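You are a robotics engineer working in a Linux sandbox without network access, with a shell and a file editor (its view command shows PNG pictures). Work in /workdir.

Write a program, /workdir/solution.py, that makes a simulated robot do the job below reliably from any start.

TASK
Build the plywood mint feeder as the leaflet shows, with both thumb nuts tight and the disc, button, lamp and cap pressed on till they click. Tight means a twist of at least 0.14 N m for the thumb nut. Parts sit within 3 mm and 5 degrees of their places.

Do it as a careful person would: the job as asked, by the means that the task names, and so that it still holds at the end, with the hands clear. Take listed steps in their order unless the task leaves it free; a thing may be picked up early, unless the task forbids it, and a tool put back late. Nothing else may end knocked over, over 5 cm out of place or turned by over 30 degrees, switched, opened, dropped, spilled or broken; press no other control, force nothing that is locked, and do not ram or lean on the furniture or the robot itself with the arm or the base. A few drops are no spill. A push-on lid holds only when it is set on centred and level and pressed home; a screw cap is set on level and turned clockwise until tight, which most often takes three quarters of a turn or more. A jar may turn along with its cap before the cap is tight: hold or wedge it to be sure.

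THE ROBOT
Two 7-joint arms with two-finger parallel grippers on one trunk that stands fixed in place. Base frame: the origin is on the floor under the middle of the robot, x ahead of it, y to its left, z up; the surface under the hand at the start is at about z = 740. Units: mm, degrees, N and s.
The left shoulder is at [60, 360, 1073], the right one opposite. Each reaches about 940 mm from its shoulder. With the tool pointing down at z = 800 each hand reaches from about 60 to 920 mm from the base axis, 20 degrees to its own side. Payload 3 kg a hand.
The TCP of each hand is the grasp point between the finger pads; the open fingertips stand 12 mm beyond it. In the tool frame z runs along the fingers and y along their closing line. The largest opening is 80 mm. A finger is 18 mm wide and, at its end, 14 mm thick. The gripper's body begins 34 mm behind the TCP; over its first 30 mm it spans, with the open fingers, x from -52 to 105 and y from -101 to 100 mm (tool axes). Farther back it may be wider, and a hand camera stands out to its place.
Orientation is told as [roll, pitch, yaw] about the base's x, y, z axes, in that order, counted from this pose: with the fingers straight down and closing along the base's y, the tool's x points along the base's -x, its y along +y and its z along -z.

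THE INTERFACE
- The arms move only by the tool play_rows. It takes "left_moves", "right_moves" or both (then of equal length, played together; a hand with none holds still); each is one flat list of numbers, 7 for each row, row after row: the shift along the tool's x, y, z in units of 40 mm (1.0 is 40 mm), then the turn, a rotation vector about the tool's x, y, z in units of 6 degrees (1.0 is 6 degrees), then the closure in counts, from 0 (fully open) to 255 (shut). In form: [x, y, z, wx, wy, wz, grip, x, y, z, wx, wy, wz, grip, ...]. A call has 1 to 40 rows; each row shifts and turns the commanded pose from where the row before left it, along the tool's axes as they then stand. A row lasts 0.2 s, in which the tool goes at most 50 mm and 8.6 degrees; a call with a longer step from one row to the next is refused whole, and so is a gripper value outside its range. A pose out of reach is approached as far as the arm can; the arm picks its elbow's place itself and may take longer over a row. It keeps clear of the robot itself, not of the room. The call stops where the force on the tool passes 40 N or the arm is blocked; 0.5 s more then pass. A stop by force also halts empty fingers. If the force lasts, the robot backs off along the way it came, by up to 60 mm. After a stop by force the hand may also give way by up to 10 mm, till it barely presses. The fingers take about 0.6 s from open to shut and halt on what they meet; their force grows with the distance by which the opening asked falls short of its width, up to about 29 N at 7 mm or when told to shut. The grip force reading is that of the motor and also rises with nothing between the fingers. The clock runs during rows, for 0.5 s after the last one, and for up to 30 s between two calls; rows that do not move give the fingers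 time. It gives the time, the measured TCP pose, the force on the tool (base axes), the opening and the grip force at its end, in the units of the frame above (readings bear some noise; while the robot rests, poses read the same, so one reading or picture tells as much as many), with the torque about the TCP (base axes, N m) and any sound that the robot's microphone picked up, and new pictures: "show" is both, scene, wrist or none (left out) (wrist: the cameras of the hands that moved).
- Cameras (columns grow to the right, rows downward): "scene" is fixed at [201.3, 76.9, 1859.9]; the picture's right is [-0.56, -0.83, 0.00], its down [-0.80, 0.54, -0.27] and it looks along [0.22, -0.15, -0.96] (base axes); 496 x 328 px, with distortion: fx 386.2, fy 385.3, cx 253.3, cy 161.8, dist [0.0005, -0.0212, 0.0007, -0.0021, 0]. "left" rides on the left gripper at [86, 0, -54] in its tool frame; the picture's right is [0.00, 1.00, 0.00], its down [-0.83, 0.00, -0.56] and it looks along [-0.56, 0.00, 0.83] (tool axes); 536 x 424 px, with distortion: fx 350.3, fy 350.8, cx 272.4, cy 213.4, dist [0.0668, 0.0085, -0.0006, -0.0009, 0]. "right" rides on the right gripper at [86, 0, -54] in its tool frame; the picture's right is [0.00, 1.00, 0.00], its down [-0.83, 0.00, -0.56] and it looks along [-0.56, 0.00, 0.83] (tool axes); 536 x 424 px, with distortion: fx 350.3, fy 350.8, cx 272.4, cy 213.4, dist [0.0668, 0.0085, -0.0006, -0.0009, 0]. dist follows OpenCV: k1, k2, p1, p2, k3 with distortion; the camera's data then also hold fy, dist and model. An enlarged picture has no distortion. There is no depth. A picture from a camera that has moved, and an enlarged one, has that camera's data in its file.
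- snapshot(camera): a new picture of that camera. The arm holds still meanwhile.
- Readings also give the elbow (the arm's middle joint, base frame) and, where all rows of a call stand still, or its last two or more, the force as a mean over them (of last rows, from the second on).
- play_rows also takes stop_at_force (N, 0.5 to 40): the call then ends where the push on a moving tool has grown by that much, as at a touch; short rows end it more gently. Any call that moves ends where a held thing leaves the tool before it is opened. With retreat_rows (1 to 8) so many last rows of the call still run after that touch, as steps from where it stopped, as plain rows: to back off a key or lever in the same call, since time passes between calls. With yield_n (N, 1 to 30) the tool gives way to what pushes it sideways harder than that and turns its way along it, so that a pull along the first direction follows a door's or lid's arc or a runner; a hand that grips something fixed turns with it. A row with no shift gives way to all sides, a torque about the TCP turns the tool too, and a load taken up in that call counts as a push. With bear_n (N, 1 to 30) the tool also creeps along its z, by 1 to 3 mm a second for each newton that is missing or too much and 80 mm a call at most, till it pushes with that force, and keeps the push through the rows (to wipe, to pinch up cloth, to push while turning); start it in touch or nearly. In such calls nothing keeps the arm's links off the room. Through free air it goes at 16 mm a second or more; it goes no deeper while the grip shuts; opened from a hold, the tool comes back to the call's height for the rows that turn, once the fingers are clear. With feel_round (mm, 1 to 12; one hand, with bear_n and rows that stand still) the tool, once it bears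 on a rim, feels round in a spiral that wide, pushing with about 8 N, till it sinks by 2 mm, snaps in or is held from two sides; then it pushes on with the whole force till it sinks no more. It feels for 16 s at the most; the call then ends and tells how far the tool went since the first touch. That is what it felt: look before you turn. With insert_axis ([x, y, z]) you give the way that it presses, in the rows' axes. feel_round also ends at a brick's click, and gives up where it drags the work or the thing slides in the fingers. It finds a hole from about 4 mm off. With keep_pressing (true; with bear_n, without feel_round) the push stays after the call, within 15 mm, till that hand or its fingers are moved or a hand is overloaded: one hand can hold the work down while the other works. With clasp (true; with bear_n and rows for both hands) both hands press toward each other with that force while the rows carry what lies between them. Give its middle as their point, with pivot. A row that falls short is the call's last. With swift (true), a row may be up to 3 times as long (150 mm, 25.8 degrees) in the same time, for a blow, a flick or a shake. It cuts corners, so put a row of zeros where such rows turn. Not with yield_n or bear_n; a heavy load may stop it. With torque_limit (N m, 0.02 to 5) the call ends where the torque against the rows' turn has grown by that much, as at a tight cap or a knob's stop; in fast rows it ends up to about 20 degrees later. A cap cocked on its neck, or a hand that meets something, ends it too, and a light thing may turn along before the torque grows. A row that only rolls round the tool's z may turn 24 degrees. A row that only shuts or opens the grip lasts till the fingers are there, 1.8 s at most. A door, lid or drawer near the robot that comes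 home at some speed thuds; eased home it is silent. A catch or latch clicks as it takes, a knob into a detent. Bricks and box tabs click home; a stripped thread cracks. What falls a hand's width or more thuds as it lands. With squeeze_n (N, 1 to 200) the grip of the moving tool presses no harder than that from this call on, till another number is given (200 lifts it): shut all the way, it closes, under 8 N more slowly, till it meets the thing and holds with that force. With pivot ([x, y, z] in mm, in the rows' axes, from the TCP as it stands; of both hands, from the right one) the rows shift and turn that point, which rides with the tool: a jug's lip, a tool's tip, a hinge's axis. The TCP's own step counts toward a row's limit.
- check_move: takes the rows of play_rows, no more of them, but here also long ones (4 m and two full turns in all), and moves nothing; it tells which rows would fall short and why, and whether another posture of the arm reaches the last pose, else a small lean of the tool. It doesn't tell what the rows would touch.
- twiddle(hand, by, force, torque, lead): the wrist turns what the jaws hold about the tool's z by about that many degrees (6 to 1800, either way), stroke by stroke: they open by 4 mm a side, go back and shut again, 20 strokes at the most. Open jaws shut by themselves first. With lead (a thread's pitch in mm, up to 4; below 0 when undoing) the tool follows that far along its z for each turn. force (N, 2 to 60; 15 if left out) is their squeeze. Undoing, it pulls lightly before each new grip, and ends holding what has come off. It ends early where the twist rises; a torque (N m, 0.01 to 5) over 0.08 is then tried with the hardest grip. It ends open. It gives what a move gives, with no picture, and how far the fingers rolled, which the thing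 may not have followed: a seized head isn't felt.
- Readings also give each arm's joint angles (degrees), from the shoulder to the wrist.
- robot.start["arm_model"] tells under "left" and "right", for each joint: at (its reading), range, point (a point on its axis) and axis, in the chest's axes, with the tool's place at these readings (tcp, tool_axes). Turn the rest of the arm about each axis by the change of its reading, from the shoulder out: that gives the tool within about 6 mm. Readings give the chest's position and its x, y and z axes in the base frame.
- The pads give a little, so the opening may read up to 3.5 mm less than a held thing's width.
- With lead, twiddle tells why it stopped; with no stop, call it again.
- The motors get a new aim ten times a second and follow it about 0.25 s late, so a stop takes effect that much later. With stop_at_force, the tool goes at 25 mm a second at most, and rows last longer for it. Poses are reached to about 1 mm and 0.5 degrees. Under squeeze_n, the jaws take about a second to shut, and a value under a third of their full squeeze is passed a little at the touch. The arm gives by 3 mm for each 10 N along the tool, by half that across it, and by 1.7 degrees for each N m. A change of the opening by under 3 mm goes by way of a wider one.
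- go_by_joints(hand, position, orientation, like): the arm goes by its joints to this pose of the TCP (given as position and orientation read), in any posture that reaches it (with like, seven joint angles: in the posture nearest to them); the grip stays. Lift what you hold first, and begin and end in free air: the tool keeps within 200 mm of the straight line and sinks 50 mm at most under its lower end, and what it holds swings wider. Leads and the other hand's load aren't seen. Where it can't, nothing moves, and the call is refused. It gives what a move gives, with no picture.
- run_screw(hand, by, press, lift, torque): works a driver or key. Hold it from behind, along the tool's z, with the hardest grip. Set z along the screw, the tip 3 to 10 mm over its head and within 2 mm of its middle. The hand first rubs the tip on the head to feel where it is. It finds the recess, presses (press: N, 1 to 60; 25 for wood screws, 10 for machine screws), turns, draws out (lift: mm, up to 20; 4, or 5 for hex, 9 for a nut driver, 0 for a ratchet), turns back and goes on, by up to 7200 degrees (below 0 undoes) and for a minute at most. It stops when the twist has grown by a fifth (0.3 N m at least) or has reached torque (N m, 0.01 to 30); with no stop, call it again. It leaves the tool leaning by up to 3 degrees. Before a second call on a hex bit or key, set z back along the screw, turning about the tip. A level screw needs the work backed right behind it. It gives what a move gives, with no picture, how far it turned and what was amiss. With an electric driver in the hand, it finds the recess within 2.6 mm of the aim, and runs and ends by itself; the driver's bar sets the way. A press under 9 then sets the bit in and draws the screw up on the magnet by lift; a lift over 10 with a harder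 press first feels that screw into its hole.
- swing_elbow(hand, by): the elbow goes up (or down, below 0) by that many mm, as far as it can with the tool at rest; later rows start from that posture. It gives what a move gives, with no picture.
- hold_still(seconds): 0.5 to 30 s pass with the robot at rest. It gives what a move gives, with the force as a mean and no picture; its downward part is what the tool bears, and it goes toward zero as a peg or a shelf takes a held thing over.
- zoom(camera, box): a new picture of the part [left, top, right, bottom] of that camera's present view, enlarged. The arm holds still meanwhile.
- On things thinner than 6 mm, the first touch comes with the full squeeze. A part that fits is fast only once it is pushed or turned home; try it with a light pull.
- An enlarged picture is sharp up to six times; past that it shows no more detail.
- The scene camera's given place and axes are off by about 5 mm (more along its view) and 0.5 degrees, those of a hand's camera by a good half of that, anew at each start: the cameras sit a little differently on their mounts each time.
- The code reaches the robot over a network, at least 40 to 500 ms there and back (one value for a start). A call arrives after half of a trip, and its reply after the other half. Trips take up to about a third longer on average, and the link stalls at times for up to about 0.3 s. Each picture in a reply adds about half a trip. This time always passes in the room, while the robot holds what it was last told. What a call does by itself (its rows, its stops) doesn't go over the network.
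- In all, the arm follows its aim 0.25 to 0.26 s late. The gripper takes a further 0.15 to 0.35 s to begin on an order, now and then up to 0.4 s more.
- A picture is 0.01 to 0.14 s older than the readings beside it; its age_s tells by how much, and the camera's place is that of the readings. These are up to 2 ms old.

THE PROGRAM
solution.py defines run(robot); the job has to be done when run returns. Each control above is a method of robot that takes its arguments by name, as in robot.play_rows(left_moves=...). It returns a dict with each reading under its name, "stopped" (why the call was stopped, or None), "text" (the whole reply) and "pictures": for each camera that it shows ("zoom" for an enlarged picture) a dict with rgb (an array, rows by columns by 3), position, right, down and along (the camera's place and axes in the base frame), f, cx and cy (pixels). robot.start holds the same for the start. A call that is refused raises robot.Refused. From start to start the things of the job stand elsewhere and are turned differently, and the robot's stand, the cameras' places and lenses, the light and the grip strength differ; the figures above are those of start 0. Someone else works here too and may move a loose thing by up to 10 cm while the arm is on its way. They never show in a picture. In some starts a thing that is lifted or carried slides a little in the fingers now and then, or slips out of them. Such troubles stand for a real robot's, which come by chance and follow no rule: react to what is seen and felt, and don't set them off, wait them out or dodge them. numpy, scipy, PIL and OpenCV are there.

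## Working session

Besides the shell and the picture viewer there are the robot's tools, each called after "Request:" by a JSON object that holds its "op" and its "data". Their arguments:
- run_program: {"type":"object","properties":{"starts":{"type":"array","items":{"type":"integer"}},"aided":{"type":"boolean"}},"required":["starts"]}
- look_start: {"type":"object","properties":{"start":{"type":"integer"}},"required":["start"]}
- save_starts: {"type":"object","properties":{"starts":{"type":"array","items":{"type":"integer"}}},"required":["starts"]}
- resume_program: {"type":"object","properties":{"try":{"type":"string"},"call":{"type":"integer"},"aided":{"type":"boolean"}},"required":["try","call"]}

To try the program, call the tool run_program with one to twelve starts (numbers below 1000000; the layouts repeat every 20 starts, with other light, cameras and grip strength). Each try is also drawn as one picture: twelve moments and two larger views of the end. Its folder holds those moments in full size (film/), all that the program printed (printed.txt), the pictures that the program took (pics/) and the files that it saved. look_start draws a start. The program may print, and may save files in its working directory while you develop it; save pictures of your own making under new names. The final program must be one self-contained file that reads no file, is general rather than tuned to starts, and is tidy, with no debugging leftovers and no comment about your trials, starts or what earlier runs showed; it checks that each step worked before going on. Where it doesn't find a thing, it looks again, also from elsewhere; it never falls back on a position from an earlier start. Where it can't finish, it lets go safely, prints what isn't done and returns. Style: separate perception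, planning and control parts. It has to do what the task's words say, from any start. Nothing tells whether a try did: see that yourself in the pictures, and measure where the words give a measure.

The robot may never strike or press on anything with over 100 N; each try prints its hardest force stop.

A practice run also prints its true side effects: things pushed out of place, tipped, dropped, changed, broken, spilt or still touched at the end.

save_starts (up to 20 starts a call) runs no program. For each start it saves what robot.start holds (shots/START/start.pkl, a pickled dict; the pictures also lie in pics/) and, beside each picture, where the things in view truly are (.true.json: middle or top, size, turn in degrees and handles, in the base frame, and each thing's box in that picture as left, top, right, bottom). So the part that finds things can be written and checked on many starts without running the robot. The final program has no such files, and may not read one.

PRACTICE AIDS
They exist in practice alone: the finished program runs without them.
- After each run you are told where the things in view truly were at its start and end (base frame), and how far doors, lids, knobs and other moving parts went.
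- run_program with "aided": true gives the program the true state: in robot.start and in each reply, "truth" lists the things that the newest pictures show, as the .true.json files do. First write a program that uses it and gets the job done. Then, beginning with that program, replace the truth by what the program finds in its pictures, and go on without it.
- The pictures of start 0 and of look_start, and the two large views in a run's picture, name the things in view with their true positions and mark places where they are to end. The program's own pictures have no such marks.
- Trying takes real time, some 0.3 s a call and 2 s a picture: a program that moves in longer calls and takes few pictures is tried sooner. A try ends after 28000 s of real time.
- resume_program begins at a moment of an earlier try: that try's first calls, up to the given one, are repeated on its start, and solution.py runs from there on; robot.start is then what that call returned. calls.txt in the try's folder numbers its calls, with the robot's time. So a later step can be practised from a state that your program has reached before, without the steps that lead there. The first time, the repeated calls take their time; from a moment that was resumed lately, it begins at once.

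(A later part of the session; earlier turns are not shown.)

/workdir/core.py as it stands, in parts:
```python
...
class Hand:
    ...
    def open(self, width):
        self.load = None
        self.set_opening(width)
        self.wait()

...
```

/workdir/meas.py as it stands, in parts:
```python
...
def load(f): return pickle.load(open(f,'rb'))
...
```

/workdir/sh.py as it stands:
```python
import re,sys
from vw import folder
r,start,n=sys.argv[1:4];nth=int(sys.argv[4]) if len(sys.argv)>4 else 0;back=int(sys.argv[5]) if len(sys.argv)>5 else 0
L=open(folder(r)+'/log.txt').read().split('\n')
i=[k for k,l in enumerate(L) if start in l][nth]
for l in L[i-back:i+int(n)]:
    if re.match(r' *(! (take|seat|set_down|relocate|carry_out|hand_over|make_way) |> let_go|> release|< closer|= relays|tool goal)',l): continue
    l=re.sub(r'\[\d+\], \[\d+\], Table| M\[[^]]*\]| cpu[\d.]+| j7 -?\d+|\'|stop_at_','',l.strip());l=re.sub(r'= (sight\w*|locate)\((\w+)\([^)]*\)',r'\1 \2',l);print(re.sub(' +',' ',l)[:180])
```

```bash
cd /workdir && for s in 164 167; do echo == $s; grep -n "screw" runs/036_start$s/log.txt; done; python3 sh.py 36_164 '> screw' 60 0 | head -75
```

```text
== 164
614:  > screw((362.4 -65.5 868.3 y119.7 t0.0))
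650:  < screw False
707:  > screw((476.2 -66.4 868.4 y-90.5 t0.0))
737:  < screw True
== 167
665:  > screw((375.3 -41.5 869.3 y121.4 t0.0))
695:  < screw True
726:  > screw((489.4 -38.6 868.8 y121.4 t0.0))
754:  < screw False
> screw((362.4 -65.5 868.3 y119.7 t0.0))
#382 737s R4 [362.7 -64.8 890.2] F[-0.4 -0.2 0.6] w18.9
#383 739s R5 [362.8 -64.3 890.7] F[ 0.5 0.2 -1.8] w18.8 {torque_limit: 0.08}
#384 744s R15 [362.3 -65.5 885.8] F[-1.5 -0.7 -0.2] w19.2
#385 747s R10 [363.1 -66.3 886. ] F[ 0. -0.6 -0.2] w19.0 {torque_limit: 0.08}
#386 752s R14 [362.6 -65.5 887.3] F[-0.4 -0.1 3.3] w18.9
#387 754s R10 [362.8 -64.3 886.6] F[-0.7 -0.1 3.9] w18.9 {torque_limit: 0.08}
#388 759s R14 [362.7 -65.9 885.3] F[-0.3 0. 0.8] w19.0
#389 761s R10 [363.4 -65.7 885.1] F[ 0.6 -0.6 -0.1] w19.0 {torque_limit: 0.08}
#390 766s R14 [363. -65.6 886.1] F[1.3 0. 2.8] w19.0
#391 769s R10 [362.8 -65.4 885.6] F[-0.8 0. 0.3] w19.0 {torque_limit: 0.08}
#392 773s R14 [362.4 -65.7 885.9] F[0.3 0.3 0.9] w19.0
#393 776s R10 [363.1 -66.1 885.7] F[-0.7 0.6 0.5] w19.0 {torque_limit: 0.08}
#394 781s R14 [362.3 -65.9 886.6] F[ 1.4 0.2 -0.3] w19.0
#395 783s R10 [362.1 -65.4 886.1] F[ 1.5 -0.1 0. ] w19.0 {torque_limit: 0.08}
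#396 788s R14 [362.3 -64.9 886.8] F[-1.9 -0.4 3.9] w19.0
#397 790s R10 [363.1 -66.1 885.7] F[1.7 0.7 1.1] w19.0 {torque_limit: 0.08}
#398 795s R14 [361.9 -65.7 886.7] F[-1.1 -0.3 4. ] w19.0
#399 798s R10 [362.9 -65.9 886.1] F[-1. -0.3 4.2] w19.0 {torque_limit: 0.08}
#400 803s R14 [362.5 -65.2 884.9] F[ 0.4 -0.7 0. ] w19.0
#401 805s R9 [362.1 -65.6 885.1] F[0.2 0.5 0.1] w18.8 {torque_limit: 0.08} TOUCH
#402 807s R4 [363.1 -66. 885.9] F[-0.9 -0.9 -0.6] w19.1
#403 808s R1 [363.1 -65.7 885.9] F[ 0. -0.9 0.4] w19.1 {force: 5} TOUCH
#404 814s R30 [362.9 -66. 886.2] F[-1.5 -0.1 0. ] w19.1 {torque_limit: 0.22} TOUCH
#405 819s R15 [362.7 -66.1 885.8] F[-0.1 0.8 0.2] w19.2 {torque_limit: 0.17600000000000002}
#406 823s R11 [362.5 -65.7 886.8] F[-0.7 -0.6 2.6] w18.9
#407 823s R10 [362. -64.8 886.5] F[-2.8 0. 3.4] w18.9 {torque_limit: 0.08} TOUCH
#408 825s R4 [363.1 -65.6 886.7] F[-1.4 -0.5 -0.2] w18.9
#409 826s R1 [362.8 -65.7 886.6] F[0.6 0.5 0.6] w18.9 {force: 5} TOUCH
#410 835s R30 [362.7 -65.9 886.2] F[-1.2 0.2 0.2] w19.0 {torque_limit: 0.185}
#411 838s R7 [362.3 -66.8 885.9] F[-0.3 -0.4 0. ] w18.9
#412 839s R11 [361.6 -66.1 885.9] F[-0.3 1.3 0.6] w19.3 {torque_limit: 0.08} TOUCH
#413 841s R4 [362.7 -66.8 886.9] F[-0.7 0. -0.4] w18.7
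#414 842s R1 [362.7 -66.7 886.9] F[-0.3 -1.4 0.4] w18.7 {force: 5} TOUCH
#415 851s R30 [363.3 -65.3 886.4] F[-0.4 0.7 2.4] w19.4 {torque_limit: 0.16}
#416 854s R6 [362.7 -65.4 886.5] F[-0.2 -1.2 3.2] w18.9
< screw False
#417 856s R1 [362.3 -65.9 885.4] F[ 0.1 1.2 -0.5] w26.9
#418 858s R6 [362.3 -65.2 946.5] F[0.3 0.8 0.1] w26.9
= sight_feeder(view114, 0.50) -> True deck(419.4 -40.3 831.8 y-90.5 t0.0) 
sight_fitted nut, view114) -> True (362.4 -65.4 868.5 y119.5 t0.0) 
> attempt(step:nut)
> make_way([1], step:nut)
= blockers(Scene, nut(684.2 -259.4 740.0 y-126.1 t0.0), step:nut) -> [] 
= relocations(Scene, nut(684.2 -259.4 740.0 y-126.1 t0.0), step:nut, [29]) -> [50] 
> relocate(way[nut right w20 gap32 room8.0 c3.8 lean15 (600.0 -280.0 740.0 y-90.0 t0.0)])
> take(way[nut right w20 gap32 room8.0 c3.8 lean15 (600.0 -280.0 740.0 y-90.0 t0.0)])
#421 865s R31 [ 679.2 -262.2 869.5] F[ 0.2 0.2 -0.3] w31.9
#422 866s R1 [ 680.4 -262.9 857.2] F[-0.3 0.2 0. ] w31.9
#423 868s R3 [ 685. -262.5 818.3] F[ 1.5 -0.1 -0.1] w31.9 {force: 7}
sight nut, view115, 110) -> True (684.5 -259.9 740.0 y-124.9 t0.0) 
> grasp(nut(684.5 -259.9 740.0 y-124.9 t0.0), Grip, 740.00)
#425 871s R4 [ 685.5 -263.8 771.5] F[ 0.3 -0.8 -0.4] w31.9 {force: 4}
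#426 872s R1 [ 685. -261.9 770.3] F[-0.5 -0.6 0.9] w31.9 {force: 4}
#427 872s R1 [ 682.7 -261.4 771.4] F[ 0.1 -0.4 0.9] w31.9 {force: 4}
#428 875s R9 [ 683.6 -262. 756.7] F[ 0.9 -0.6 -0.5] w31.9 {force: 5}
#429 876s R1 [ 683.6 -261.8 757.2] F[-0.5 0.3 -0.3] w18.9
#430 878s R3 [ 683.2 -262.5 786. ] F[ 0.6 0.6 -0.3] w18.9 {force: 12}
> set_down(right, (600.0 -280.0 740.0 y-90.0 t0.0))
```

```bash
cd /workdir && grep -n "attempt(step:cap" runs/036_start157/log.txt | head -3; python3 sh.py 36_157 'attempt(step:cap' 70 0
```

```text
677:> attempt(step:cap)
709:> attempt(step:cap)
741:> attempt(step:cap)
> attempt(step:cap)
#462 959s L22 [ 341.3 639.9 1051.7] F[ 0.3 -0.6 0.5] w80.0
> take(way[cap right w34 gap46 room8.0 c2.5 lean0 (560.6 95.8 921.0 y-84.2 t0.0)])
#464 965s R26 [ 734.4 -147.6 809.3] F[-0.2 -0.3 -0.3] w45.7
sight cap, view98, 110) -> True (735.8 -147.6 740.0 y61.3 t0.0) 
> grasp(cap(735.8 -147.6 740.0 y61.3 t0.0), Grip, 740.00)
#466 968s R3 [ 737.7 -147.9 770.1] F[0. 0. 0.5] w45.7 {force: 4}
#467 969s R1 [ 734.6 -147.4 768.6] F[-0.7 0. 0.6] w45.7 {force: 4}
#468 971s R9 [ 733.7 -146. 754.4] F[ 0.5 0.2 -0.6] w45.7 {force: 5}
#469 972s R2 [ 733.7 -146.1 753.5] F[1.1 0.3 0. ] w45.7 {force: 5}
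#470 973s R1 [ 733.8 -146.2 753.6] F[0.1 0.2 0.1] w32.9
#471 975s R3 [ 732.8 -146.7 783.9] F[-0.6 -0.5 0.1] w32.9 {force: 12}
> seat(right, step:cap, -0.00)
#472 980s R23 [603.4 55.3 962.5] F[ 0.7 -1.2 0.6] w32.9 right hand out of reach, approached as far as the arm can: row 18 (row 18: joint 1 at its end (1 is at the shoulder); short 
#473 981s R7 [602.9 56.1 962.9] F[ 0. 0.3 -0.5] w32.9 right hand out of reach, approached as far as the arm can: row 2 (row 2: joint 1 at its end (1 is at the shoulder); short by 5
! attempt Setback the right arm does not reach its goal
> set_down(right, (735.8 -147.6 740.0 y61.3 t0.0))
#474 986s R19 [ 732.6 -148.1 807. ] F[-0.2 -0.2 0.3] w32.9
sight_held cap, view99, False) -> 0.87 (733.5 -148.6 794.1 y61.4 t2.5) 
> insert((735.8 -147.6 740.0 y61.3 t0.0), 12, [1])
#476 988s R3 [ 733.3 -147.9 767.1] F[ 0. -0.4 0. ] w32.9 {force: 4}
#477 989s R1 [ 733.7 -146.7 766.8] F[ 0. 0.4 -0.3] w32.9 {force: 4}
#478 990s R1 [ 735.6 -147.3 766.9] F[-0.8 0.7 0.1] w32.9 {force: 4}
#479 992s R10 [ 734.7 -146.8 753.5] F[1. 0.5 0.9] w32.9 {force: 4} TOUCH
< insert True
#480 994s R1 [ 734.7 -146.9 753.6] F[1. 0.2 0.6] w41.1
#481 995s R6 [ 735.8 -147.6 815. ] F[ 0.1 -0.3 -0.6] w41.1
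> attempt(step:cap)
#482 995s check_move right hand would fall short: row 28, 29, 30, 31, 32 (row 28: joint 1 at its end (1 is at the shoulder); short by 12.0 mm and 8.0 degrees; another posture of th
#483 995s check_move right hand would fall short: row 29, 30, 31, 32 (row 29: joint 1 at its end (1 is at the shoulder); short by 40.0 mm and 1.0 degrees; another posture of the ar
#484 995s check_move right hand would fall short: row 29, 30, 31, 32 (row 29: joint 1 at its end (1 is at the shoulder); short by 38.0 mm and 0.0 degrees; another posture of the ar
#485 995s check_move right hand would fall short: row 27, 28, 29, 30 (row 27: joint 1 at its end (1 is at the shoulder); short by 42.0 mm and 3.0 degrees; another posture of the ar
#486 995s check_move right hand would fall short: row 28, 29, 30, 31, 32 (row 28: joint 1 at its end (1 is at the shoulder); short by 10.0 mm and 1.0 degrees; another posture of th
#487 995s check_move right hand would fall short: row 13, 14, 15, 16, 17, 18, 19, 28, 29, 30, 31, 32 (row 13: joint 1, 7 at its end (1 is at the shoulder); short by 2.0 mm and 8.0 
#488 995s check_move right hand would fall short: row 15, 16, 17, 18, 19 (row 15: joint 1 at its end (1 is at the shoulder); short by 9.0 mm and 2.0 degrees; another posture of the
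#489 995s check_move right hand would fall short: row 28, 29, 30, 31, 32 (row 28: joint 1, 7 at its end (1 is at the shoulder); short by 13.0 mm and 1.0 degrees; another posture of
> make_way([1], step:cap)
= blockers(Scene, cap(735.8 -147.6 740.0 y61.3 t0.0), step:cap) -> [] 
= relocations(Scene, cap(735.8 -147.6 740.0 y61.3 t0.0), step:cap, [29]) -> [292] 
> relocate(way[cap right w34 gap46 room8.0 c1.6 lean0 (690.0 -370.0 740.0 y0.0 t0.0)])
> take(way[cap right w34 gap46 room8.0 c1.6 lean0 (690.0 -370.0 740.0 y0.0 t0.0)])
#491 1002s R17 [ 734.4 -148.8 813. ] F[-0.7 0. 0.2] w46.0
sight cap, view100, 110) -> True (738.3 -148.0 740.0 y58.6 t0.0) 
> grasp(cap(738.3 -148.0 740.0 y58.6 t0.0), Grip, 740.00)
#493 1005s R3 [ 737.3 -148.6 768.3] F[-0.5 0.3 -0.3] w46.0 {force: 4}
#494 1008s R9 [ 737.5 -147.2 753. ] F[-0.4 -0.9 0.7] w46.0 {force: 5}
#495 1010s R1 [ 737.5 -147.3 753.1] F[-0.4 -0.4 0.9] w33.3
#496 1012s R3 [ 737.6 -148.8 784.3] F[-0.2 -0.5 0.5] w33.3 {force: 12}
> set_down(right, (690.0 -370.0 740.0 y0.0 t0.0))
#497 1014s R12 [ 688.4 -367.9 807.9] F[-0.9 0. 0.1] w33.3
sight_held cap, view101, False) -> 0.95 (689.1 -367.3 795.4 y-0.1 t2.0) 
> insert((690.0 -370.0 740.0 y0.0 t0.0), 12, [1])
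#499 1017s R3 [ 689.1 -370.4 768.4] F[-0.1 0.8 0.2] w33.3 {force: 4}
#500 1020s R11 [ 691. -372.2 752.8] F[0.4 0.1 0.6] w33.3 {force: 4} TOUCH
< insert True
#501 1021s R1 [ 691. -372.3 752.8] F[-1.1 0.1 0.3] w41.2
#502 1023s R6 [ 691.2 -372.1 812. ] F[-0.1 -0.5 0.3] w41.2
> attempt(step:cap)
#503 1023s check_move right hand would fall short: row 29, 30, 31, 32 (row 29: joint 1 at its end (1 is at the shoulder); short by 17.0 mm and 2.0 degrees; another posture of the a
#504 1023s check_move right hand would fall short: row 29, 30, 31, 32 (row 29: joint 1 at its end (1 is at the shoulder); short by 16.0 mm and 1.0 degrees; another posture of the a
#505 1023s check_move right hand would fall short: row 27, 28, 29, 30 (row 27: joint 1 at its end (1 is at the shoulder); short by 17.0 mm and 1.0 degrees; another posture of the a
#506 1023s check_move right hand would fall short: row 29, 30, 31, 32 (row 29: joint 1 at its end (1 is at the shoulder); short by 18.0 mm and 2.0 degrees; another posture of the a
#507 1023s check_move right hand would fall short: row 29, 30, 31, 32 (row 29: joint 1 at its end (1 is at the shoulder); short by 22.0 mm and 1.0 degrees; another posture of the a
```

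```bash
cd /workdir && sed -n 634,650p runs/036_start164/log.txt | cut -c1-200; echo; sed -n 728,737p runs/036_start164/log.txt | cut -c1-200; echo; sed -n 686,695p runs/036_start167/log.txt | cut -c1-200; echo;  sed -n 738,754p runs/036_start167/log.txt | cut -c1-200; ls runs/036_start164 | grep -v pkl; sed -n 404,405p runs/036_start164/calls.txt | cut -c1-300
```

```text
    #401 805s   R9 [362.1 -65.6 885.1] F[0.2 0.5 0.1] M[-0.09  0.03 -0.13] w18.8 j7 -35 {'torque_limit': 0.08} TOUCH  
    #402 807s   R4 [363.1 -66.  885.9] F[-0.9 -0.9 -0.6] M[ 0.   -0.05 -0.02] w19.1 j7 -34    
    #403 808s   R1 [363.1 -65.7 885.9] F[ 0.  -0.9  0.4] M[-0.01 -0.05  0.02] w19.1 j7 -34 {'stop_at_force': 5} TOUCH  
    #404 814s   R30 [362.9 -66.  886.2] F[-1.5 -0.1  0. ] M[-0.02 -0.05  0.04] w19.1 j7 -20 {'torque_limit': 0.22} TOUCH  
    #405 819s   R15 [362.7 -66.1 885.8] F[-0.1  0.8  0.2] M[-0.05 -0.01  0.07] w19.2 j7 -8 {'torque_limit': 0.17600000000000002}   
    #406 823s   R11 [362.5 -65.7 886.8] F[-0.7 -0.6  2.6] M[-0.04  0.01  0.03] w18.9 j7 -145    
    #407 823s   R10 [362.  -64.8 886.5] F[-2.8  0.   3.4] M[-0.01  0.01  0.02] w18.9 j7 -143 {'torque_limit': 0.08} TOUCH  
    #408 825s   R4 [363.1 -65.6 886.7] F[-1.4 -0.5 -0.2] M[0.02 0.03 0.  ] w18.9 j7 -143    
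    #409 826s   R1 [362.8 -65.7 886.6] F[0.6 0.5 0.6] M[ 0.01 -0.02  0.06] w18.9 j7 -143 {'stop_at_force': 5} TOUCH  
    #410 835s   R30 [362.7 -65.9 886.2] F[-1.2  0.2  0.2] M[0.04 0.02 0.1 ] w19.0 j7 -103 {'torque_limit': 0.185}   
    #411 838s   R7 [362.3 -66.8 885.9] F[-0.3 -0.4  0. ] M[ 0.02 -0.02  0.  ] w18.9 j7 -168    
    #412 839s   R11 [361.6 -66.1 885.9] F[-0.3  1.3  0.6] M[-0.03  0.03  0.03] w19.3 j7 -166 {'torque_limit': 0.08} TOUCH  
    #413 841s   R4 [362.7 -66.8 886.9] F[-0.7  0.  -0.4] M[0.   0.   0.04] w18.7 j7 -166    
    #414 842s   R1 [362.7 -66.7 886.9] F[-0.3 -1.4  0.4] M[ 0.   -0.02  0.06] w18.7 j7 -166 {'stop_at_force': 5} TOUCH  
    #415 851s   R30 [363.3 -65.3 886.4] F[-0.4  0.7  2.4] M[ 0.01 -0.01  0.08] w19.4 j7 -125 {'torque_limit': 0.16}   
    #416 854s   R6 [362.7 -65.4 886.5] F[-0.2 -1.2  3.2] M[0.04 0.01 0.01] w18.9 j7 -169    
  < screw False

    #474 982s   R6 [477.9 -64.2 887.5] F[-3.4 -0.7  2.1] M[0.01 0.05 0.  ] w19.4 j7 -25    
    #475 983s   R1 [478.2 -64.6 887.5] F[-3.5 -0.9  5.1] M[-0.02  0.11  0.02] w19.4 j7 -25 {'stop_at_force': 5}   
    #476 992s   R30 [477.3 -65.3 885.5] F[0.9 0.2 3.1] M[0.04 0.06 0.13] w19.4 j7 16 {'torque_limit': 0.22}   
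    #477 996s   R12 [477.2 -64.9 886.2] F[-0.8 -0.2  2.7] M[-0.02  0.03  0.  ] w18.9 j7 -154    
    #478 997s   R10 [476.8 -64.3 885.9] F[-1.4  0.5 -0.4] M[-0.01  0.06  0.05] w18.9 j7 -153 {'torque_limit': 0.08} TOUCH  
    #479 999s   R4 [477.4 -65.2 886.1] F[0.  1.  0.1] M[-0.01  0.05  0.  ] w18.9 j7 -153    
    #480 1000s   R1 [477.8 -64.6 886. ] F[-2.3 -0.2  2. ] M[0.02 0.06 0.05] w18.9 j7 -153 {'stop_at_force': 5}   
    #481 1002s   R30 [478.2 -64.9 885.9] F[-0.4 -0.5  0.3] M[-0.05 -0.06 -0.01] w18.9 j7 -149 {'torque_limit': 0.185} TOUCH  
    #482 1002s   R15 [478.1 -64.9 885.9] F[-0.5 -1.  -0.3] M[-0.03 -0.03  0.04] w18.9 j7 -149 {'torque_limit': 0.15} TOUCH  
  < screw True

    #440 827s   R4 [375.8 -40.6 887.8] F[-4.3 -0.2  1.6] M[ 0.   -0.01 -0.02] w19.0 j7 -36    
    #441 828s   R1 [375.6 -40.3 887.7] F[ 0.3 -0.4  0.8] M[ 0.02  0.04 -0.03] w19.0 j7 -36 {'stop_at_force': 5} TOUCH  
    #442 839s   R30 [375.4 -40.9 887.6] F[-1.1 -0.3  2.7] M[-0.01  0.01  0.01] w19.0 j7 8 {'torque_limit': 0.22}   
    #443 843s   R11 [375.9 -40.7 887.5] F[-0.8  0.2  0.2] M[-0.03 -0.02  0.  ] w19.0 j7 -158    
    #444 844s   R10 [375.7 -40.6 887.4] F[-1.4 -0.4  1.1] M[0.02 0.02 0.05] w19.5 j7 -155 {'torque_limit': 0.08} TOUCH  
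    #445 846s   R4 [375.8 -40.7 887.3] F[0.9 0.  1. ] M[-0.04 -0.01 -0.02] w19.2 j7 -155    
    #446 847s   R1 [376.  -40.6 887.3] F[1.3 0.5 0. ] M[-0.01 -0.05 -0.01] w19.2 j7 -155 {'stop_at_force': 5} TOUCH  
    #447 852s   R30 [375.5 -41.2 887.3] F[-0.1  0.4  0.8] M[0.03 0.03 0.03] w19.0 j7 -134 {'torque_limit': 0.185} TOUCH  
    #448 853s   R15 [375.2 -41.  887.1] F[0.3 0.1 0.3] M[ 0.    0.02 -0.01] w19.0 j7 -133 {'torque_limit': 0.15} TOUCH  
  < screw True

    #482 927s   R11 [488.4 -39.  886.2] F[2.8 0.  0.3] M[ 0.01 -0.04  0.02] w18.8 j7 95 {'torque_limit': 0.08}   
    #483 932s   R15 [487.2 -38.2 887.3] F[0.6 0.4 2. ] M[ 0.03 -0.04  0.  ] w18.8 j7 -167    
    #484 935s   R11 [489.3 -38.3 886.8] F[ 2.3 -0.8  5.8] M[ 0.   -0.05  0.03] w18.9 j7 95 {'torque_limit': 0.08}   
    #485 940s   R15 [488.1 -39.8 886.7] F[ 0.2 -1.   2.4] M[-0.05  0.01  0.  ] w19.0 j7 -167    
    #486 943s   R11 [489.5 -38.4 886.7] F[ 3.2 -0.6  3.2] M[ 0.   -0.04 -0.02] w19.0 j7 95 {'torque_limit': 0.08}   
    #487 948s   R15 [487.9 -39.  886. ] F[-0.5 -0.9  3. ] M[-0.02 -0.01 -0.01] w18.8 j7 -167    
    #488 952s   R11 [489.1 -39.3 886.1] F[5.4 0.3 2.2] M[ 0.07 -0.07  0.06] w18.8 j7 95 {'torque_limit': 0.08}   
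    #489 958s   R15 [487.3 -39.5 886.3] F[2.5 0.4 2. ] M[-0.02 -0.05  0.01] w18.7 j7 -167    
    #490 960s   R11 [488.8 -38.7 886.1] F[3.3 0.8 1.9] M[ 0.03 -0.07 -0.02] w18.5 j7 95 {'torque_limit': 0.08}   
    #491 965s   R15 [487.3 -38.  885.8] F[ 1.5 -0.8  2.8] M[ 0.02 -0.02  0.  ] w18.5 j7 -167    
    #492 968s   R11 [488.4 -38.4 886.4] F[2.7 0.5 1.3] M[ 0.01 -0.03  0.  ] w18.5 j7 96 {'torque_limit': 0.08}   
    #493 973s   R15 [487.8 -39.4 886.3] F[ 0.3  0.4 -0.3] M[-0.01 -0.01 -0.02] w18.7 j7 -167    
    #494 975s   R11 [488.8 -40.1 886.5] F[4.1 0.8 1.2] M[ 0.01 -0.05  0.01] w18.6 j7 95 {'torque_limit': 0.08}   
    #495 981s   R15 [487.6 -39.4 886.6] F[0.2 0.3 2.4] M[-0.01 -0.01  0.02] w19.1 j7 -167    
    #496 984s   R11 [488.7 -39.  886.6] F[2.8 0.2 4. ] M[ 0.02 -0.03  0.03] w19.1 j7 96 {'torque_limit': 0.08}   
    #497 989s   R15 [487.2 -38.  886.5] F[ 1.5 -0.2  2.1] M[ 0.   -0.04  0.02] w19.1 j7 -167    
  < screw False
calls.txt
film
film.png
log.txt
pics
printed.txt
solution.py
404 814.0 s play_rows
405 818.8 s play_rows
```

```bash
cd /workdir && python3 - <<'EOF'
import pickle,numpy as np
np.set_printoptions(precision=0,suppress=True,linewidth=200)
m,P=pickle.load(open('runs/036_start157/post.pkl','rb'))
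print(m['right']['range'],m['left']['range'])
last=-99
for n,s,T,j,e in P:
    if s=='right' and (n-last>25 or 455<n<476): print(n,T[:3,3],j,e);last=n
EOF
grep -n "#472\|#482" runs/036_start157/log.txt | cut -c1-420; grep -n "take(way\[tube\|take(way\[cap" runs/0*_start{17,37,57,97,117,137,157}/log.txt 2>/dev/null | cut -c1-150 | head -20
```

```text
[[-164.0, 164.0], [-99.0, 99.0], [-164.0, 164.0], [6.0, 174.0], [-164.0, 164.0], [-33.0, 179.0], [-209.0, 119.0]] [[-164.0, 164.0], [-99.0, 99.0], [-164.0, 164.0], [6.0, 174.0], [-164.0, 164.0], [-33.0, 179.0], [-209.0, 119.0]]
1 [ 662. -470. 1071.] [ 15.  28. -32.  82.   9.  93. -17.] [ 274. -348. 1321.]
216 [ 426. -165.  856.] [ 40.   3. -12. 154.   2.  23. -88.] [ 145. -311. 1386.]
244 [542.  49. 877.] [ 53.  28. -11. 112. -16.  38. -84.] [ 205. -191. 1313.]
299 [ 746. -220.  819.] [ 32.  48. -25.  89.  25.  48. -38.] [ 318. -238. 1231.]
325 [619. 101. 858.] [ 64.  51. -33.  82.  30.  56.  49.] [ 226. -119. 1218.]
351 [742. -84. 818.] [ 164.  -73. -119.   74.  -64.   69.   32.] [ 382. -380. 1130.]
377 [503.  92. 886.] [164. -76. -97. 103. -78.  80.  79.] [ 380. -369. 1135.]
464 [ 735. -148.  810.] [ 149.  -85. -102.   82.  -84.   79.  -99.] [ 371. -454. 1083.]
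466 [ 738. -148.  770.] [ 151.  -87. -106.   80.  -84.   75. -102.] [ 375. -446. 1066.]
467 [ 735. -147.  769.] [ 150.  -87. -106.   81.  -84.   75. -102.] [ 376. -447. 1066.]
468 [ 734. -146.  755.] [ 151.  -88. -106.   80.  -85.   74. -102.] [ 374. -445. 1060.]
469 [ 734. -146.  754.] [ 151.  -88. -107.   80.  -85.   74. -102.] [ 375. -445. 1059.]
470 [ 734. -146.  754.] [ 151.  -88. -107.   80.  -85.   74. -102.] [ 375. -445. 1059.]
471 [ 733. -147.  784.] [ 150.  -86. -105.   82.  -83.   76. -101.] [ 374. -453. 1074.]
472 [604.  55. 963.] [164. -77. -89.  88. -78.  91.  38.] [ 378. -368. 1143.]
473 [603.  56. 963.] [164. -77. -89.  88. -78.  91.  39.] [ 378. -367. 1144.]
474 [ 733. -148.  807.] [ 149.  -84. -103.   83.  -83.   78. -101.] [ 373. -455. 1080.]
500 [ 691. -372.  753.] [ 124.  -78. -113.   99.  -80.   67.   23.] [ 298. -581. 1109.]
526 [ 691. -373.  768.] [ 121.  -80. -109.  101.  -84.   71.  -50.] [ 292. -591. 1101.]
552 [ 692. -370.  753.] [ 123.  -80. -111.  100.  -84.   70.  -50.] [ 297. -584. 1100.]
578 [ 689. -369.  813.] [ 122.  -72. -109.  102.  -74.   69.   22.] [ 288. -582. 1142.]
611 [ 690. -370.  813.] [ 121.  -71. -110.  103.  -74.   67.   23.] [ 282. -585. 1150.]
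638 [ 689. -371.  768.] [ 123.  -73. -115.  102.  -77.   63.   25.] [ 297. -579. 1135.]
664 [ 690. -373.  754.] [ 123.  -76. -115.  101.  -79.   64.   -4.] [ 295. -583. 1118.]
690 [ 689. -370.  753.] [ 124.  -75. -115.  101.  -79.   63.   -5.] [ 299. -582. 1122.]
716 [ 691. -370.  785.] [ 122.  -75. -111.  102.  -79.   67.  -53.] [ 289. -583. 1127.]
742 [ 691. -372.  807.] [ 121.  -73. -110.  102.  -76.   68.  -52.] [ 285. -586. 1137.]
690:    #472 980s   R23 [603.4  55.3 962.5] F[ 0.7 -1.2  0.6] M[0.04 0.03 0.02] w32.9 j7 38    right hand out of reach, approached as far as the arm can: row 18 (row 18: joint 1 at its end (1 is at the shoulder); short by 5.0 mm and 2.0 degrees)
710:  #482 995s check_move     right hand would fall short: row 28, 29, 30, 31, 32 (row 28: joint 1 at its end (1 is at the shoulder); short by 12.0 mm and 8.0 degrees; another posture of the arm reaches the last pose)
runs/026_start97/log.txt:616:  > take(way[tube left w28 gap40 room4.6 c1.7 lean0 (560.6 97.5 843.9 y-85.3 t0.0)])
runs/026_start97/log.txt:645:  > take(way[cap right w34 gap46 room8.0 c2.5 lean0 (560.0 97.6 921.0 y-85.3 t0.0)])
runs/027_start117/log.txt:634:  > take(way[tube left w28 gap40 room5.4 c1.6 lean0 (560.8 97.4 844.4 y125.1 t0.0)])
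runs/027_start117/log.txt:672:  > take(way[cap right w34 gap46 room8.0 c2.5 lean0 (559.9 96.7 921.0 y-54.7 t0.0)])
runs/030_start137/log.txt:724:  > take(way[tube left w28 gap40 room7.8 c1.6 lean0 (560.9 96.2 844.5 y125.8 t0.0)])
runs/030_start137/log.txt:755:  > take(way[cap right w34 gap46 room8.0 c2.5 lean0 (560.2 96.6 921.0 y-114.0 t0.0)])
runs/036_start157/log.txt:648:  > take(way[tube left w28 gap40 room4.2 c1.8 lean0 (559.7 97.2 844.2 y-84.7 t0.0)])
runs/036_start157/log.txt:679:  > take(way[cap right w34 gap46 room8.0 c2.5 lean0 (560.6 95.8 921.0 y-84.2 t0.0)])
runs/036_start157/log.txt:722:      > take(way[cap right w34 gap46 room8.0 c1.6 lean0 (690.0 -370.0 740.0 y0.0 t0.0)])
runs/036_start157/log.txt:754:      > take(way[cap right w34 gap46 room8.0 c1.6 lean0 (690.0 -370.0 740.0 y0.0 t0.0)])
runs/036_start157/log.txt:792:      > take(way[cap right w34 gap46 room8.0 c1.6 lean0 (690.0 -370.0 740.0 y0.0 t0.0)])
runs/036_start157/log.txt:828:      > take(way[cap right w34 gap46 room8.0 c1.6 lean0 (690.0 -370.0 740.0 y0.0 t0.0)])
runs/036_start157/log.txt:863:      > take(way[cap right w34 gap46 room8.0 c1.6 lean0 (690.0 -370.0 740.0 y0.0 t0.0)])
runs/036_start157/log.txt:897:      > take(way[cap right w34 gap46 room8.0 c1.6 lean0 (690.0 -370.0 740.0 y0.0 t0.0)])
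runs/036_start157/log.txt:933:      > take(way[cap right w34 gap46 room8.0 c1.6 lean0 (690.0 -370.0 740.0 y0.0 t0.0)])
runs/036_start157/log.txt:968:      > take(way[cap right w34 gap46 room8.0 c1.6 lean0 (690.0 -370.0 740.0 y0.0 t0.0)])
runs/036_start157/log.txt:1004:      > take(way[cap right w34 gap46 room8.0 c1.6 lean0 (690.0 -370.0 740.0 y0.0 t0.0)])
runs/036_start157/log.txt:1039:      > take(way[cap right w34 gap46 room8.0 c1.6 lean0 (690.0 -370.0 740.0 y0.0 t0.0)])
runs/036_start157/log.txt:1075:      > take(way[cap right w34 gap46 room8.0 c1.6 lean0 (690.0 -370.0 740.0 y0.0 t0.0)])
```

```bash
cd /workdir; sed -n 700,740p runs/036_start167/log.txt | cut -c1-190; sed -n 755,760p runs/036_start167/log.txt | cut -c1-190; sed -n 655,686p runs/036_start167/log.txt | cut -c1-150
```

```text
  = sight_fitted(nut(375.1 -41.0 868.7 y121.4 t0.0), view103) -> True (375.1 -40.7 868.5 y121.4 t0.0)  cpu0.0
> attempt(step:nut)
  > take(way[nut right w20 gap32 room8.0 c2.7 lean1 (489.0 -38.2 868.7 y121.4 t0.0)])
    #453 861s   R21 [ 442.3 -398.7  814.3] F[-0.2 -0.3  0.6] M[-0.05  0.03 -0.04] w31.7 j7 -63    
    = sight(nut(441.5 -397.2 736.0 y-114.0 t0.9), view104, 110) -> True (442.0 -396.7 736.0 y-115.1 t0.9)  cpu0.1
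    > grasp(nut(442.0 -396.7 736.0 y-115.1 t0.9), Grip, 740.00)
      #455 864s   R4 [ 443.5 -395.5  765.6] F[-0.2  0.   0.2] M[-0.03  0.    0.01] w31.7 j7 -60 {'stop_at_force': 4}   
      #456 865s   R1 [ 441.  -396.5  767. ] F[-1.   0.4  0.6] M[0. 0. 0.] w31.7 j7 -59 {'stop_at_force': 4}   
      #457 867s   R8 [ 439.5 -396.1  755.9] F[-0.8  1.   0.4] M[-0.01  0.    0.  ] w31.7 j7 -59 {'stop_at_force': 5}   
      #458 868s   R3 [ 440.4 -395.5  754.2] F[-0.2 -0.1 -0.4] M[0.03 0.05 0.01] w31.7 j7 -59 {'stop_at_force': 5}   
      #459 869s   R1 [ 440.5 -395.6  753. ] F[ 0.1 -0.4  0.3] M[-0.04  0.    0.01] w18.8 j7 -59    
      #460 871s   R3 [ 441.1 -397.5  783.4] F[ 0.8  0.7 -0.1] M[0.03 0.   0.01] w18.8 j7 -60 {'stop_at_force': 12}   
  > seat(right, step:nut, -150.00)
    #461 876s   R19 [488.3 -39.4 943.3] F[0.9 0.3 0.4] M[0.03 0.01 0.01] w18.8 j7 95    
    = sight_held(nut(487.0 -39.3 925.1 y121.8 t0.4), view105, False) -> 0.58 (485.6 -39.5 929.4 y121.6 t6.1)  cpu0.3
    = sight_feeder(view106, 0.50) -> True deck(431.7 -14.0 832.0 y-88.6 t0.0)  cpu0.2
    tool goal [493.42 -38.74 887.13]
    > insert((489.4 -38.6 873.6 y121.4 t0.0), 4.20, [1], False, None)
      #464 879s   R4 [493.2 -36.8 892.7] F[-0.5 -0.2 -0.6] M[ 0.02 -0.02 -0.01] w18.8 j7 93 {'stop_at_force': 4}   
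      #465 879s   R1 [493.1 -39.3 893.7] F[-0.8 -0.5  0.9] M[ 0.01 -0.01  0.  ] w18.8 j7 92 {'stop_at_force': 4}   
      #466 880s   R1 [492.6 -38.3 895. ] F[-1.3 -0.6 -0.2] M[ 0.05 -0.01  0.  ] w18.8 j7 93 {'stop_at_force': 4}   
      #467 882s   R7 [494.6 -39.1 890.1] F[ 0.7  0.6 -0.2] M[ 0.   -0.01 -0.01] w19.1 j7 92 {'stop_at_force': 4} TOUCH  
      #468 883s   R1 [493.1 -38.7 893.9] F[ 0.8  0.6 -0.1] M[-0.01  0.02 -0.03] w19.1 j7 93 {'stop_at_force': 4}   
      #469 884s   R7 [493.3 -38.7 889.9] F[0.  0.7 0.2] M[0.02 0.03 0.01] w19.1 j7 93 {'stop_at_force': 4} TOUCH  
      #470 886s   R9 [492.3 -39.3 882.6] F[-0.5 -0.6  0.5] M[ 0.01  0.   -0.01] w19.1 j7 93 {'stop_at_force': 8}   
    < insert True
  > screw((489.4 -38.6 868.8 y121.4 t0.0))
    #471 888s   R5 [492.3 -38.9 882.4] F[-2.2 -0.7 -0.1] M[ 0.03 -0.02  0.02] w19.1 j7 -26    
    #472 890s   R5 [493.1 -39.  882.5] F[-0.4  0.4  0.4] M[-0.01  0.04  0.  ] w19.1 j7 92 {'torque_limit': 0.08}   
    #473 894s   R15 [488.8 -38.8 887.2] F[-1.4  0.7  2.8] M[0.02 0.04 0.02] w18.5 j7 -167    
    #474 897s   R11 [488.8 -39.3 887.2] F[1.7 1.3 0.8] M[ 0.02 -0.02 -0.03] w18.9 j7 95 {'torque_limit': 0.08}   
    #475 902s   R15 [487.8 -38.8 886.5] F[ 0.7 -0.2  2. ] M[ 0.03 -0.01 -0.02] w19.0 j7 -167    
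    #476 904s   R11 [489.3 -39.1 886.5] F[2.3 0.4 3.3] M[ 0.01  0.   -0.01] w19.0 j7 95 {'torque_limit': 0.08}   
    #477 909s   R15 [488.4 -39.1 887.3] F[-0.6  0.6  2.9] M[ 0.01  0.01 -0.02] w19.2 j7 -167    
    #478 912s   R11 [489.  -38.3 886.7] F[ 3.  -0.3  3.2] M[-0.01 -0.04 -0.02] w19.2 j7 96 {'torque_limit': 0.08}   
    #479 917s   R15 [487.6 -39.3 886.4] F[0.2 0.1 0.5] M[0.02 0.04 0.02] w18.9 j7 -167    
    #480 920s   R11 [489.  -39.  886.2] F[ 1.9 -0.3  1.4] M[ 0.04 -0.01  0.  ] w18.8 j7 95 {'torque_limit': 0.08}   
    #481 924s   R15 [488.  -38.6 886.3] F[0.2 0.9 0.1] M[0.   0.04 0.02] w18.8 j7 -167    
    #482 927s   R11 [488.4 -39.  886.2] F[2.8 0.  0.3] M[ 0.01 -0.04  0.02] w18.8 j7 95 {'torque_limit': 0.08}   
    #483 932s   R15 [487.2 -38.2 887.3] F[0.6 0.4 2. ] M[ 0.03 -0.04  0.  ] w18.8 j7 -167    
    #484 935s   R11 [489.3 -38.3 886.8] F[ 2.3 -0.8  5.8] M[ 0.   -0.05  0.03] w18.9 j7 95 {'torque_limit': 0.08}   
  > release()
    #498 990s   R1 [487.2 -38.  885.3] F[ 0.  -0.3  0.2] M[ 0.03 -0.02 -0.03] w26.9 j7 -167    
    #499 992s   R6 [487.1 -38.5 945.5] F[-0.5 -0.6  0.3] M[ 0.01 -0.01 -0.01] w26.9 j7 -168    
  = sight_feeder(view107, 0.50) -> True deck(430.7 -14.4 831.4 y-88.4 t0.0)  cpu0.2
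  = sight_fitted(nut(488.4 -38.8 868.2 y121.6 t0.0), view107) -> True (487.9 -37.3 868.5 y121.5 t0.0)  cpu0.0
> attempt(step:tube)
    = sight_held(nut(373.8 -39.5 922.0 y122.3 t0.2), view101, False) -> 0.95 (374.0 -39.9 922.1 y122.2 t0.1)  cpu0.1
    = sight_feeder(view102, 0.50) -> True deck(431.7 -14.2 832.5 y-88.6 t0.0)  cpu0.2
    tool goal [375.52 -40.92 892.15]
    > insert((375.3 -41.5 874.1 y121.4 t0.0), 4.20, [1], False, None)
      #415 753s   R3 [376.2 -42.8 899.7] F[ 0.2 -0.1  0.1] M[0.01 0.   0.04] w18.9 j7 102 {'stop_at_force': 4}   
      #416 754s   R1 [374.8 -40.4 898.9] F[-0.4 -0.7 -0.6] M[ 0.01  0.01 -0.01] w18.9 j7 103 {'stop_at_force': 4}   
      #417 754s   R1 [375.  -41.3 899. ] F[-0.3  0.3 -0.4] M[0.01 0.02 0.03] w18.9 j7 102 {'stop_at_force': 4}   
      #418 756s   R7 [375.1 -40.8 895.6] F[-0.7  0.1 -0.9] M[ 0.    0.   -0.01] w18.9 j7 102 {'stop_at_force': 4} TOUCH  
      #419 758s   R9 [375.9 -40.3 891.8] F[-0.8  0.2  0.4] M[0.07 0.01 0.03] w18.9 j7 102 {'stop_at_force': 8} TOUCH  
    < insert True
  > screw((375.3 -41.5 869.3 y121.4 t0.0))
    #420 760s   R6 [375.  -40.1 892.4] F[-0.7 -0.1 -0.7] M[ 0.04 -0.04 -0.01] w19.1 j7 -37    
    #421 761s   R5 [376.2 -40.5 891.8] F[-0.8  0.7  0.4] M[ 0.04 -0.02 -0.03] w19.1 j7 80 {'torque_limit': 0.08}   
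    #422 766s   R14 [375.1 -40.7 886.2] F[1. 0. 1.] M[ 0.02  0.02 -0.04] w19.5 j7 -155    
    #423 768s   R10 [375.2 -40.2 885.7] F[ 0.6  0.5 -0.6] M[-0.01 -0.01 -0.04] w19.5 j7 80 {'torque_limit': 0.08}   
    #424 773s   R14 [375.7 -41.2 887.6] F[-0.6 -0.3  2. ] M[ 0.   -0.02  0.01] w19.0 j7 -155    
    #425 776s   R10 [376.1 -41.3 887.1] F[ 0.   0.1 -0.1] M[ 0.01  0.   -0.01] w19.0 j7 81 {'torque_limit': 0.08}   
    #426 780s   R14 [375.8 -41.3 887.6] F[-1.2 -0.1  3. ] M[ 0.    0.01 -0.03] w19.0 j7 -155    
    #427 783s   R10 [375.8 -41.2 887.1] F[0.4 1.  0.3] M[ 0.   -0.05  0.02] w19.0 j7 81 {'torque_limit': 0.08}   
    #428 788s   R14 [375.6 -40.7 886.4] F[-0.3 -0.3 -0.3] M[-0.03  0.    0.04] w19.0 j7 -155    
    #429 790s   R10 [375.7 -40.5 886.3] F[-2.1 -0.3  0.6] M[-0.04  0.03  0.  ] w19.0 j7 81 {'torque_limit': 0.08}   
    #430 795s   R14 [375.6 -41.  886.8] F[-2.   0.8  2.1] M[-0.05 -0.02  0.03] w19.0 j7 -155    
    #431 797s   R10 [375.7 -40.  886.5] F[-2.7 -0.5  0.6] M[0.02 0.   0.02] w19.0 j7 81 {'torque_limit': 0.08}   
    #432 802s   R14 [375.9 -41.3 887.5] F[-0.3  0.3  1.1] M[ 0.01  0.01 -0.01] w19.0 j7 -155    
    #433 804s   R10 [375.6 -41.4 887. ] F[ 1.2  0.6 -0.3] M[ 0.03  0.02 -0.01] w19.0 j7 81 {'torque_limit': 0.08}   
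    #434 808s   R14 [375.3 -40.6 886.8] F[-0.5 -0.9  2.5] M[ 0.   -0.02  0.03] w19.0 j7 -155    
    #435 811s   R10 [375.6 -40.5 886.5] F[-2.3 -0.8  1.2] M[-0.01 -0.01  0.  ] w19.0 j7 82 {'torque_limit': 0.08}   
    #436 816s   R14 [375.7 -40.9 887. ] F[ 0.2 -0.9  0.5] M[ 0.01 -0.01 -0.01] w19.0 j7 -155    
    #437 818s   R10 [375.6 -40.8 886.6] F[-1.3  0.  -0.2] M[-0.05 -0.04 -0.03] w19.0 j7 82 {'torque_limit': 0.08}   
    #438 823s   R14 [375.9 -41.3 887.2] F[-1.9 -0.5 -0.5] M[ 0.01 -0.01  0.01] w19.0 j7 -155    
    #439 824s   R10 [375.7 -40.4 886.9] F[-1.   0.3 -1.1] M[-0.05 -0.01 -0.02] w19.0 j7 -36 {'torque_limit': 0.08} TOUCH  
    #440 827s   R4 [375.8 -40.6 887.8] F[-4.3 -0.2  1.6] M[ 0.   -0.01 -0.02] w19.0 j7 -36    
```

```bash
cd /workdir && python3 - <<'EOF'
import pickle,glob,numpy as np
np.set_printoptions(precision=0,suppress=True,linewidth=200)
m,P=pickle.load(open('runs/036_start157/post.pkl','rb'))
for n,s,T,j,e in P:
    if s=='right' and 325<n<352: print(n,T[:3,3],j,e)
for f in sorted(glob.glob('runs/03[0-6]*/post.pkl')):
    m,P=pickle.load(open(f,'rb'))
    o=[]
    for side in('left','right'):
        J=np.array([j for n,s,T,j,e in P if s==side]);o.append('%s j1 %4.0f %4.0f j2 %4.0f j3 %4.0f'%(side[0],J[:,0].min(),J[:,0].max(),J[:,1].min(),abs(J[:,2]).max()))
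        big=abs(J[:,0]).max()>95 or J[:,1].min()<-45
        if big: print(f[5:18],o[-1],'end',J[-1])
print(m['right']['at'],m['left']['at'])
EOF
```

```text
326 [619. 102. 917.] [ 65.  46. -34.  81.  27.  61.  50.] [ 219. -132. 1242.]
328 [ 340. -640. 1048.] [ 15. -44. -54. 146. -37.  68. -15.] [-103. -470. 1332.]
351 [742. -84. 818.] [ 164.  -73. -119.   74.  -64.   69.   32.] [ 382. -380. 1130.]
030_start126/ l j1 -155   39 j2  -39 j3  141 end [-139.   82.  117.  141.  -64.  100.    6.]
030_start132/ l j1 -154   25 j2  -25 j3  119 end [-140.   82.  117.  141.  -63.  100.    6.]
030_start137/ l j1 -154   14 j2  -26 j3  142 end [-141.   80.  117.  142.  -63.   98.    5.]
032_start134/ l j1 -154   14 j2  -31 j3  119 end [-151.   62.  118.  144.  -52.   83.   -3.]
032_start135/ l j1  -41   77 j2  -48 j3   57 end [  8. -40. -49. 146. -32.  66. -19.]
032_start135/ r j1 -154   41 j2  -29 j3  119 end [-154.   56.  119.  144.  -48.   78.   -6.]
032_start138/ l j1 -143   23 j2  -58 j3  146 end [-106.  -44.   55.  145.   38.   69.  -76.]
032_start140/ l j1  -95   33 j2  -49 j3  135 end [-33. -25. -12. 147.  -6.  58. -40.]
032_start140/ r j1 -156   50 j2  -30 j3  120 end [-63. -26.  17. 147.   8.  58. -52.]
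032_start141/ l j1 -155   41 j2  -28 j3  120 end [-21. -28. -23. 148. -13.  58. -35.]
032_start143/ l j1 -120   24 j2  -63 j3  148 end [-91. -34.  43. 146.  26.  62. -66.]
032_start143/ r j1 -155   26 j2  -29 j3  120 end [-155.   54.  120.  144.  -47.   77.   -7.]
032_start145/ l j1  -38   77 j2  -49 j3   56 end [-38. -26.  -7. 148.  -4.  58. -42.]
032_start145/ r j1  -33  105 j2  -40 j3   54 end [  0. -34. -42. 147. -26.  62. -24.]
034_start144/ r j1 -154   46 j2  -28 j3  119 end [-143.   74.  117.  142.  -59.   93.    3.]
034_start146/ r j1 -154   43 j2  -29 j3  143 end [-139.   83.  118.  142.  -64.  101.    7.]
034_start147/ l j1  -43   96 j2  -42 j3   53 end [ 13. -42. -53. 146. -35.  67. -17.]
034_start148/ l j1 -112   54 j2  -50 j3  145 end [-34. -26. -11. 148.  -5.  58. -41.]
034_start148/ r j1 -149   43 j2  -60 j3  146 end [-46. -25.   1. 148.   0.  58. -45.]
034_start151/ l j1  -34  114 j2  -45 j3   54 end [ -7. -31. -36. 147. -20.  60. -28.]
034_start151/ r j1 -153   35 j2  -28 j3  119 end [-139.   83.  117.  141.  -64.  101.    7.]
034_start152/ l j1  -34  164 j2  -71 j3  142 end [ 35. -71. -63. 142. -57.  90.   1.]
034_start152/ r j1  -33   74 j2  -49 j3   58 end [ 21. -49. -58. 144. -42.  73. -11.]
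034_start154/ r j1 -147   30 j2  -32 j3  117 end [-147.   68.  117.  143.  -55.   88.    0.]
034_start155/ r j1 -154   27 j2  -29 j3  143 end [-154.   56.  120.  144.  -48.   78.   -6.]
035_start200/ l j1  -89  164 j2  -88 j3  139 end [ 32. -64. -63. 142. -54.  85.  -2.]
035_start200/ r j1 -156   40 j2  -66 j3  147 end [-52. -25.   7. 148.   3.  58. -48.]
035_start203/ r j1 -154   26 j2  -37 j3  136 end [-151.   62.  118.  144.  -52.   82.   -3.]
035_start204/ l j1 -154   38 j2  -27 j3  119 end [-154.   57.  119.  144.  -48.   79.   -6.]
035_start204/ r j1 -154   89 j2  -28 j3  130 end [-57. -26.  12. 148.   6.  58. -50.]
035_start207/ r j1 -154   36 j2  -30 j3  132 end [-150.   64.  118.  143.  -53.   84.   -2.]
035_start208/ r j1 -154   46 j2  -52 j3  119 end [-144.   74.  117.  142.  -59.   92.    3.]
035_start211/ l j1 -154   28 j2  -42 j3  144 end [-74. -28.  27. 147.  15.  59. -57.]
035_start213/ l j1  -45  164 j2  -81 j3  128 end [ 30. -64. -62. 143. -53.  85.  -2.]
035_start213/ r j1 -153   69 j2  -44 j3  133 end [-153.   58.  119.  144.  -49.   80.   -4.]
035_start215/ l j1 -154   15 j2  -43 j3  147 end [-153.   58.  119.  144.  -49.   79.   -5.]
035_start216/ r j1 -156   26 j2  -30 j3  120 end [-128.   18.  105.  132. -162.  -33.  107.]
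036_start156/ r j1 -156   20 j2  -28 j3  120 end [-142.   77.  116.  142.  -61.   96.    4.]
036_start157/ r j1   -9  164 j2  -88 j3  119 end [ 29. -61. -62. 143. -51.  82.  -3.]
036_start159/ r j1 -135   25 j2  -35 j3  140 end [-79. -30.  33. 148.  18.  60. -60.]
036_start160/ r j1 -154   41 j2  -29 j3  120 end [-44. -25.  -1. 148.  -0.  57. -44.]
036_start163/ r j1  -35  151 j2  -67 j3  143 end [ 27. -59. -61. 143. -50.  80.  -5.]
036_start164/ r j1 -155   58 j2  -28 j3  123 end [-144.   74.  117.  142.  -59.   93.    3.]
036_start166/ l j1  -82   25 j2  -52 j3  126 end [-79. -30.  32. 147.  18.  60. -59.]
036_start166/ r j1  -34  148 j2  -73 j3  139 end [ 30. -64. -62. 143. -53.  84.  -2.]
036_start167/ r j1 -153   49 j2  -30 j3  122 end [-142.   77.  117.  142.  -61.   96.    4.]
036_start169/ r j1  -40   77 j2  -46 j3   56 end [ 17. -46. -56. 145. -39.  70. -14.]
[7.3, 7.07, 4.73, 115.8, -0.69, 57.16, 12.34] [19.34, -4.86, 4.58, 128.48, 0.46, 56.37, 23.67]
```

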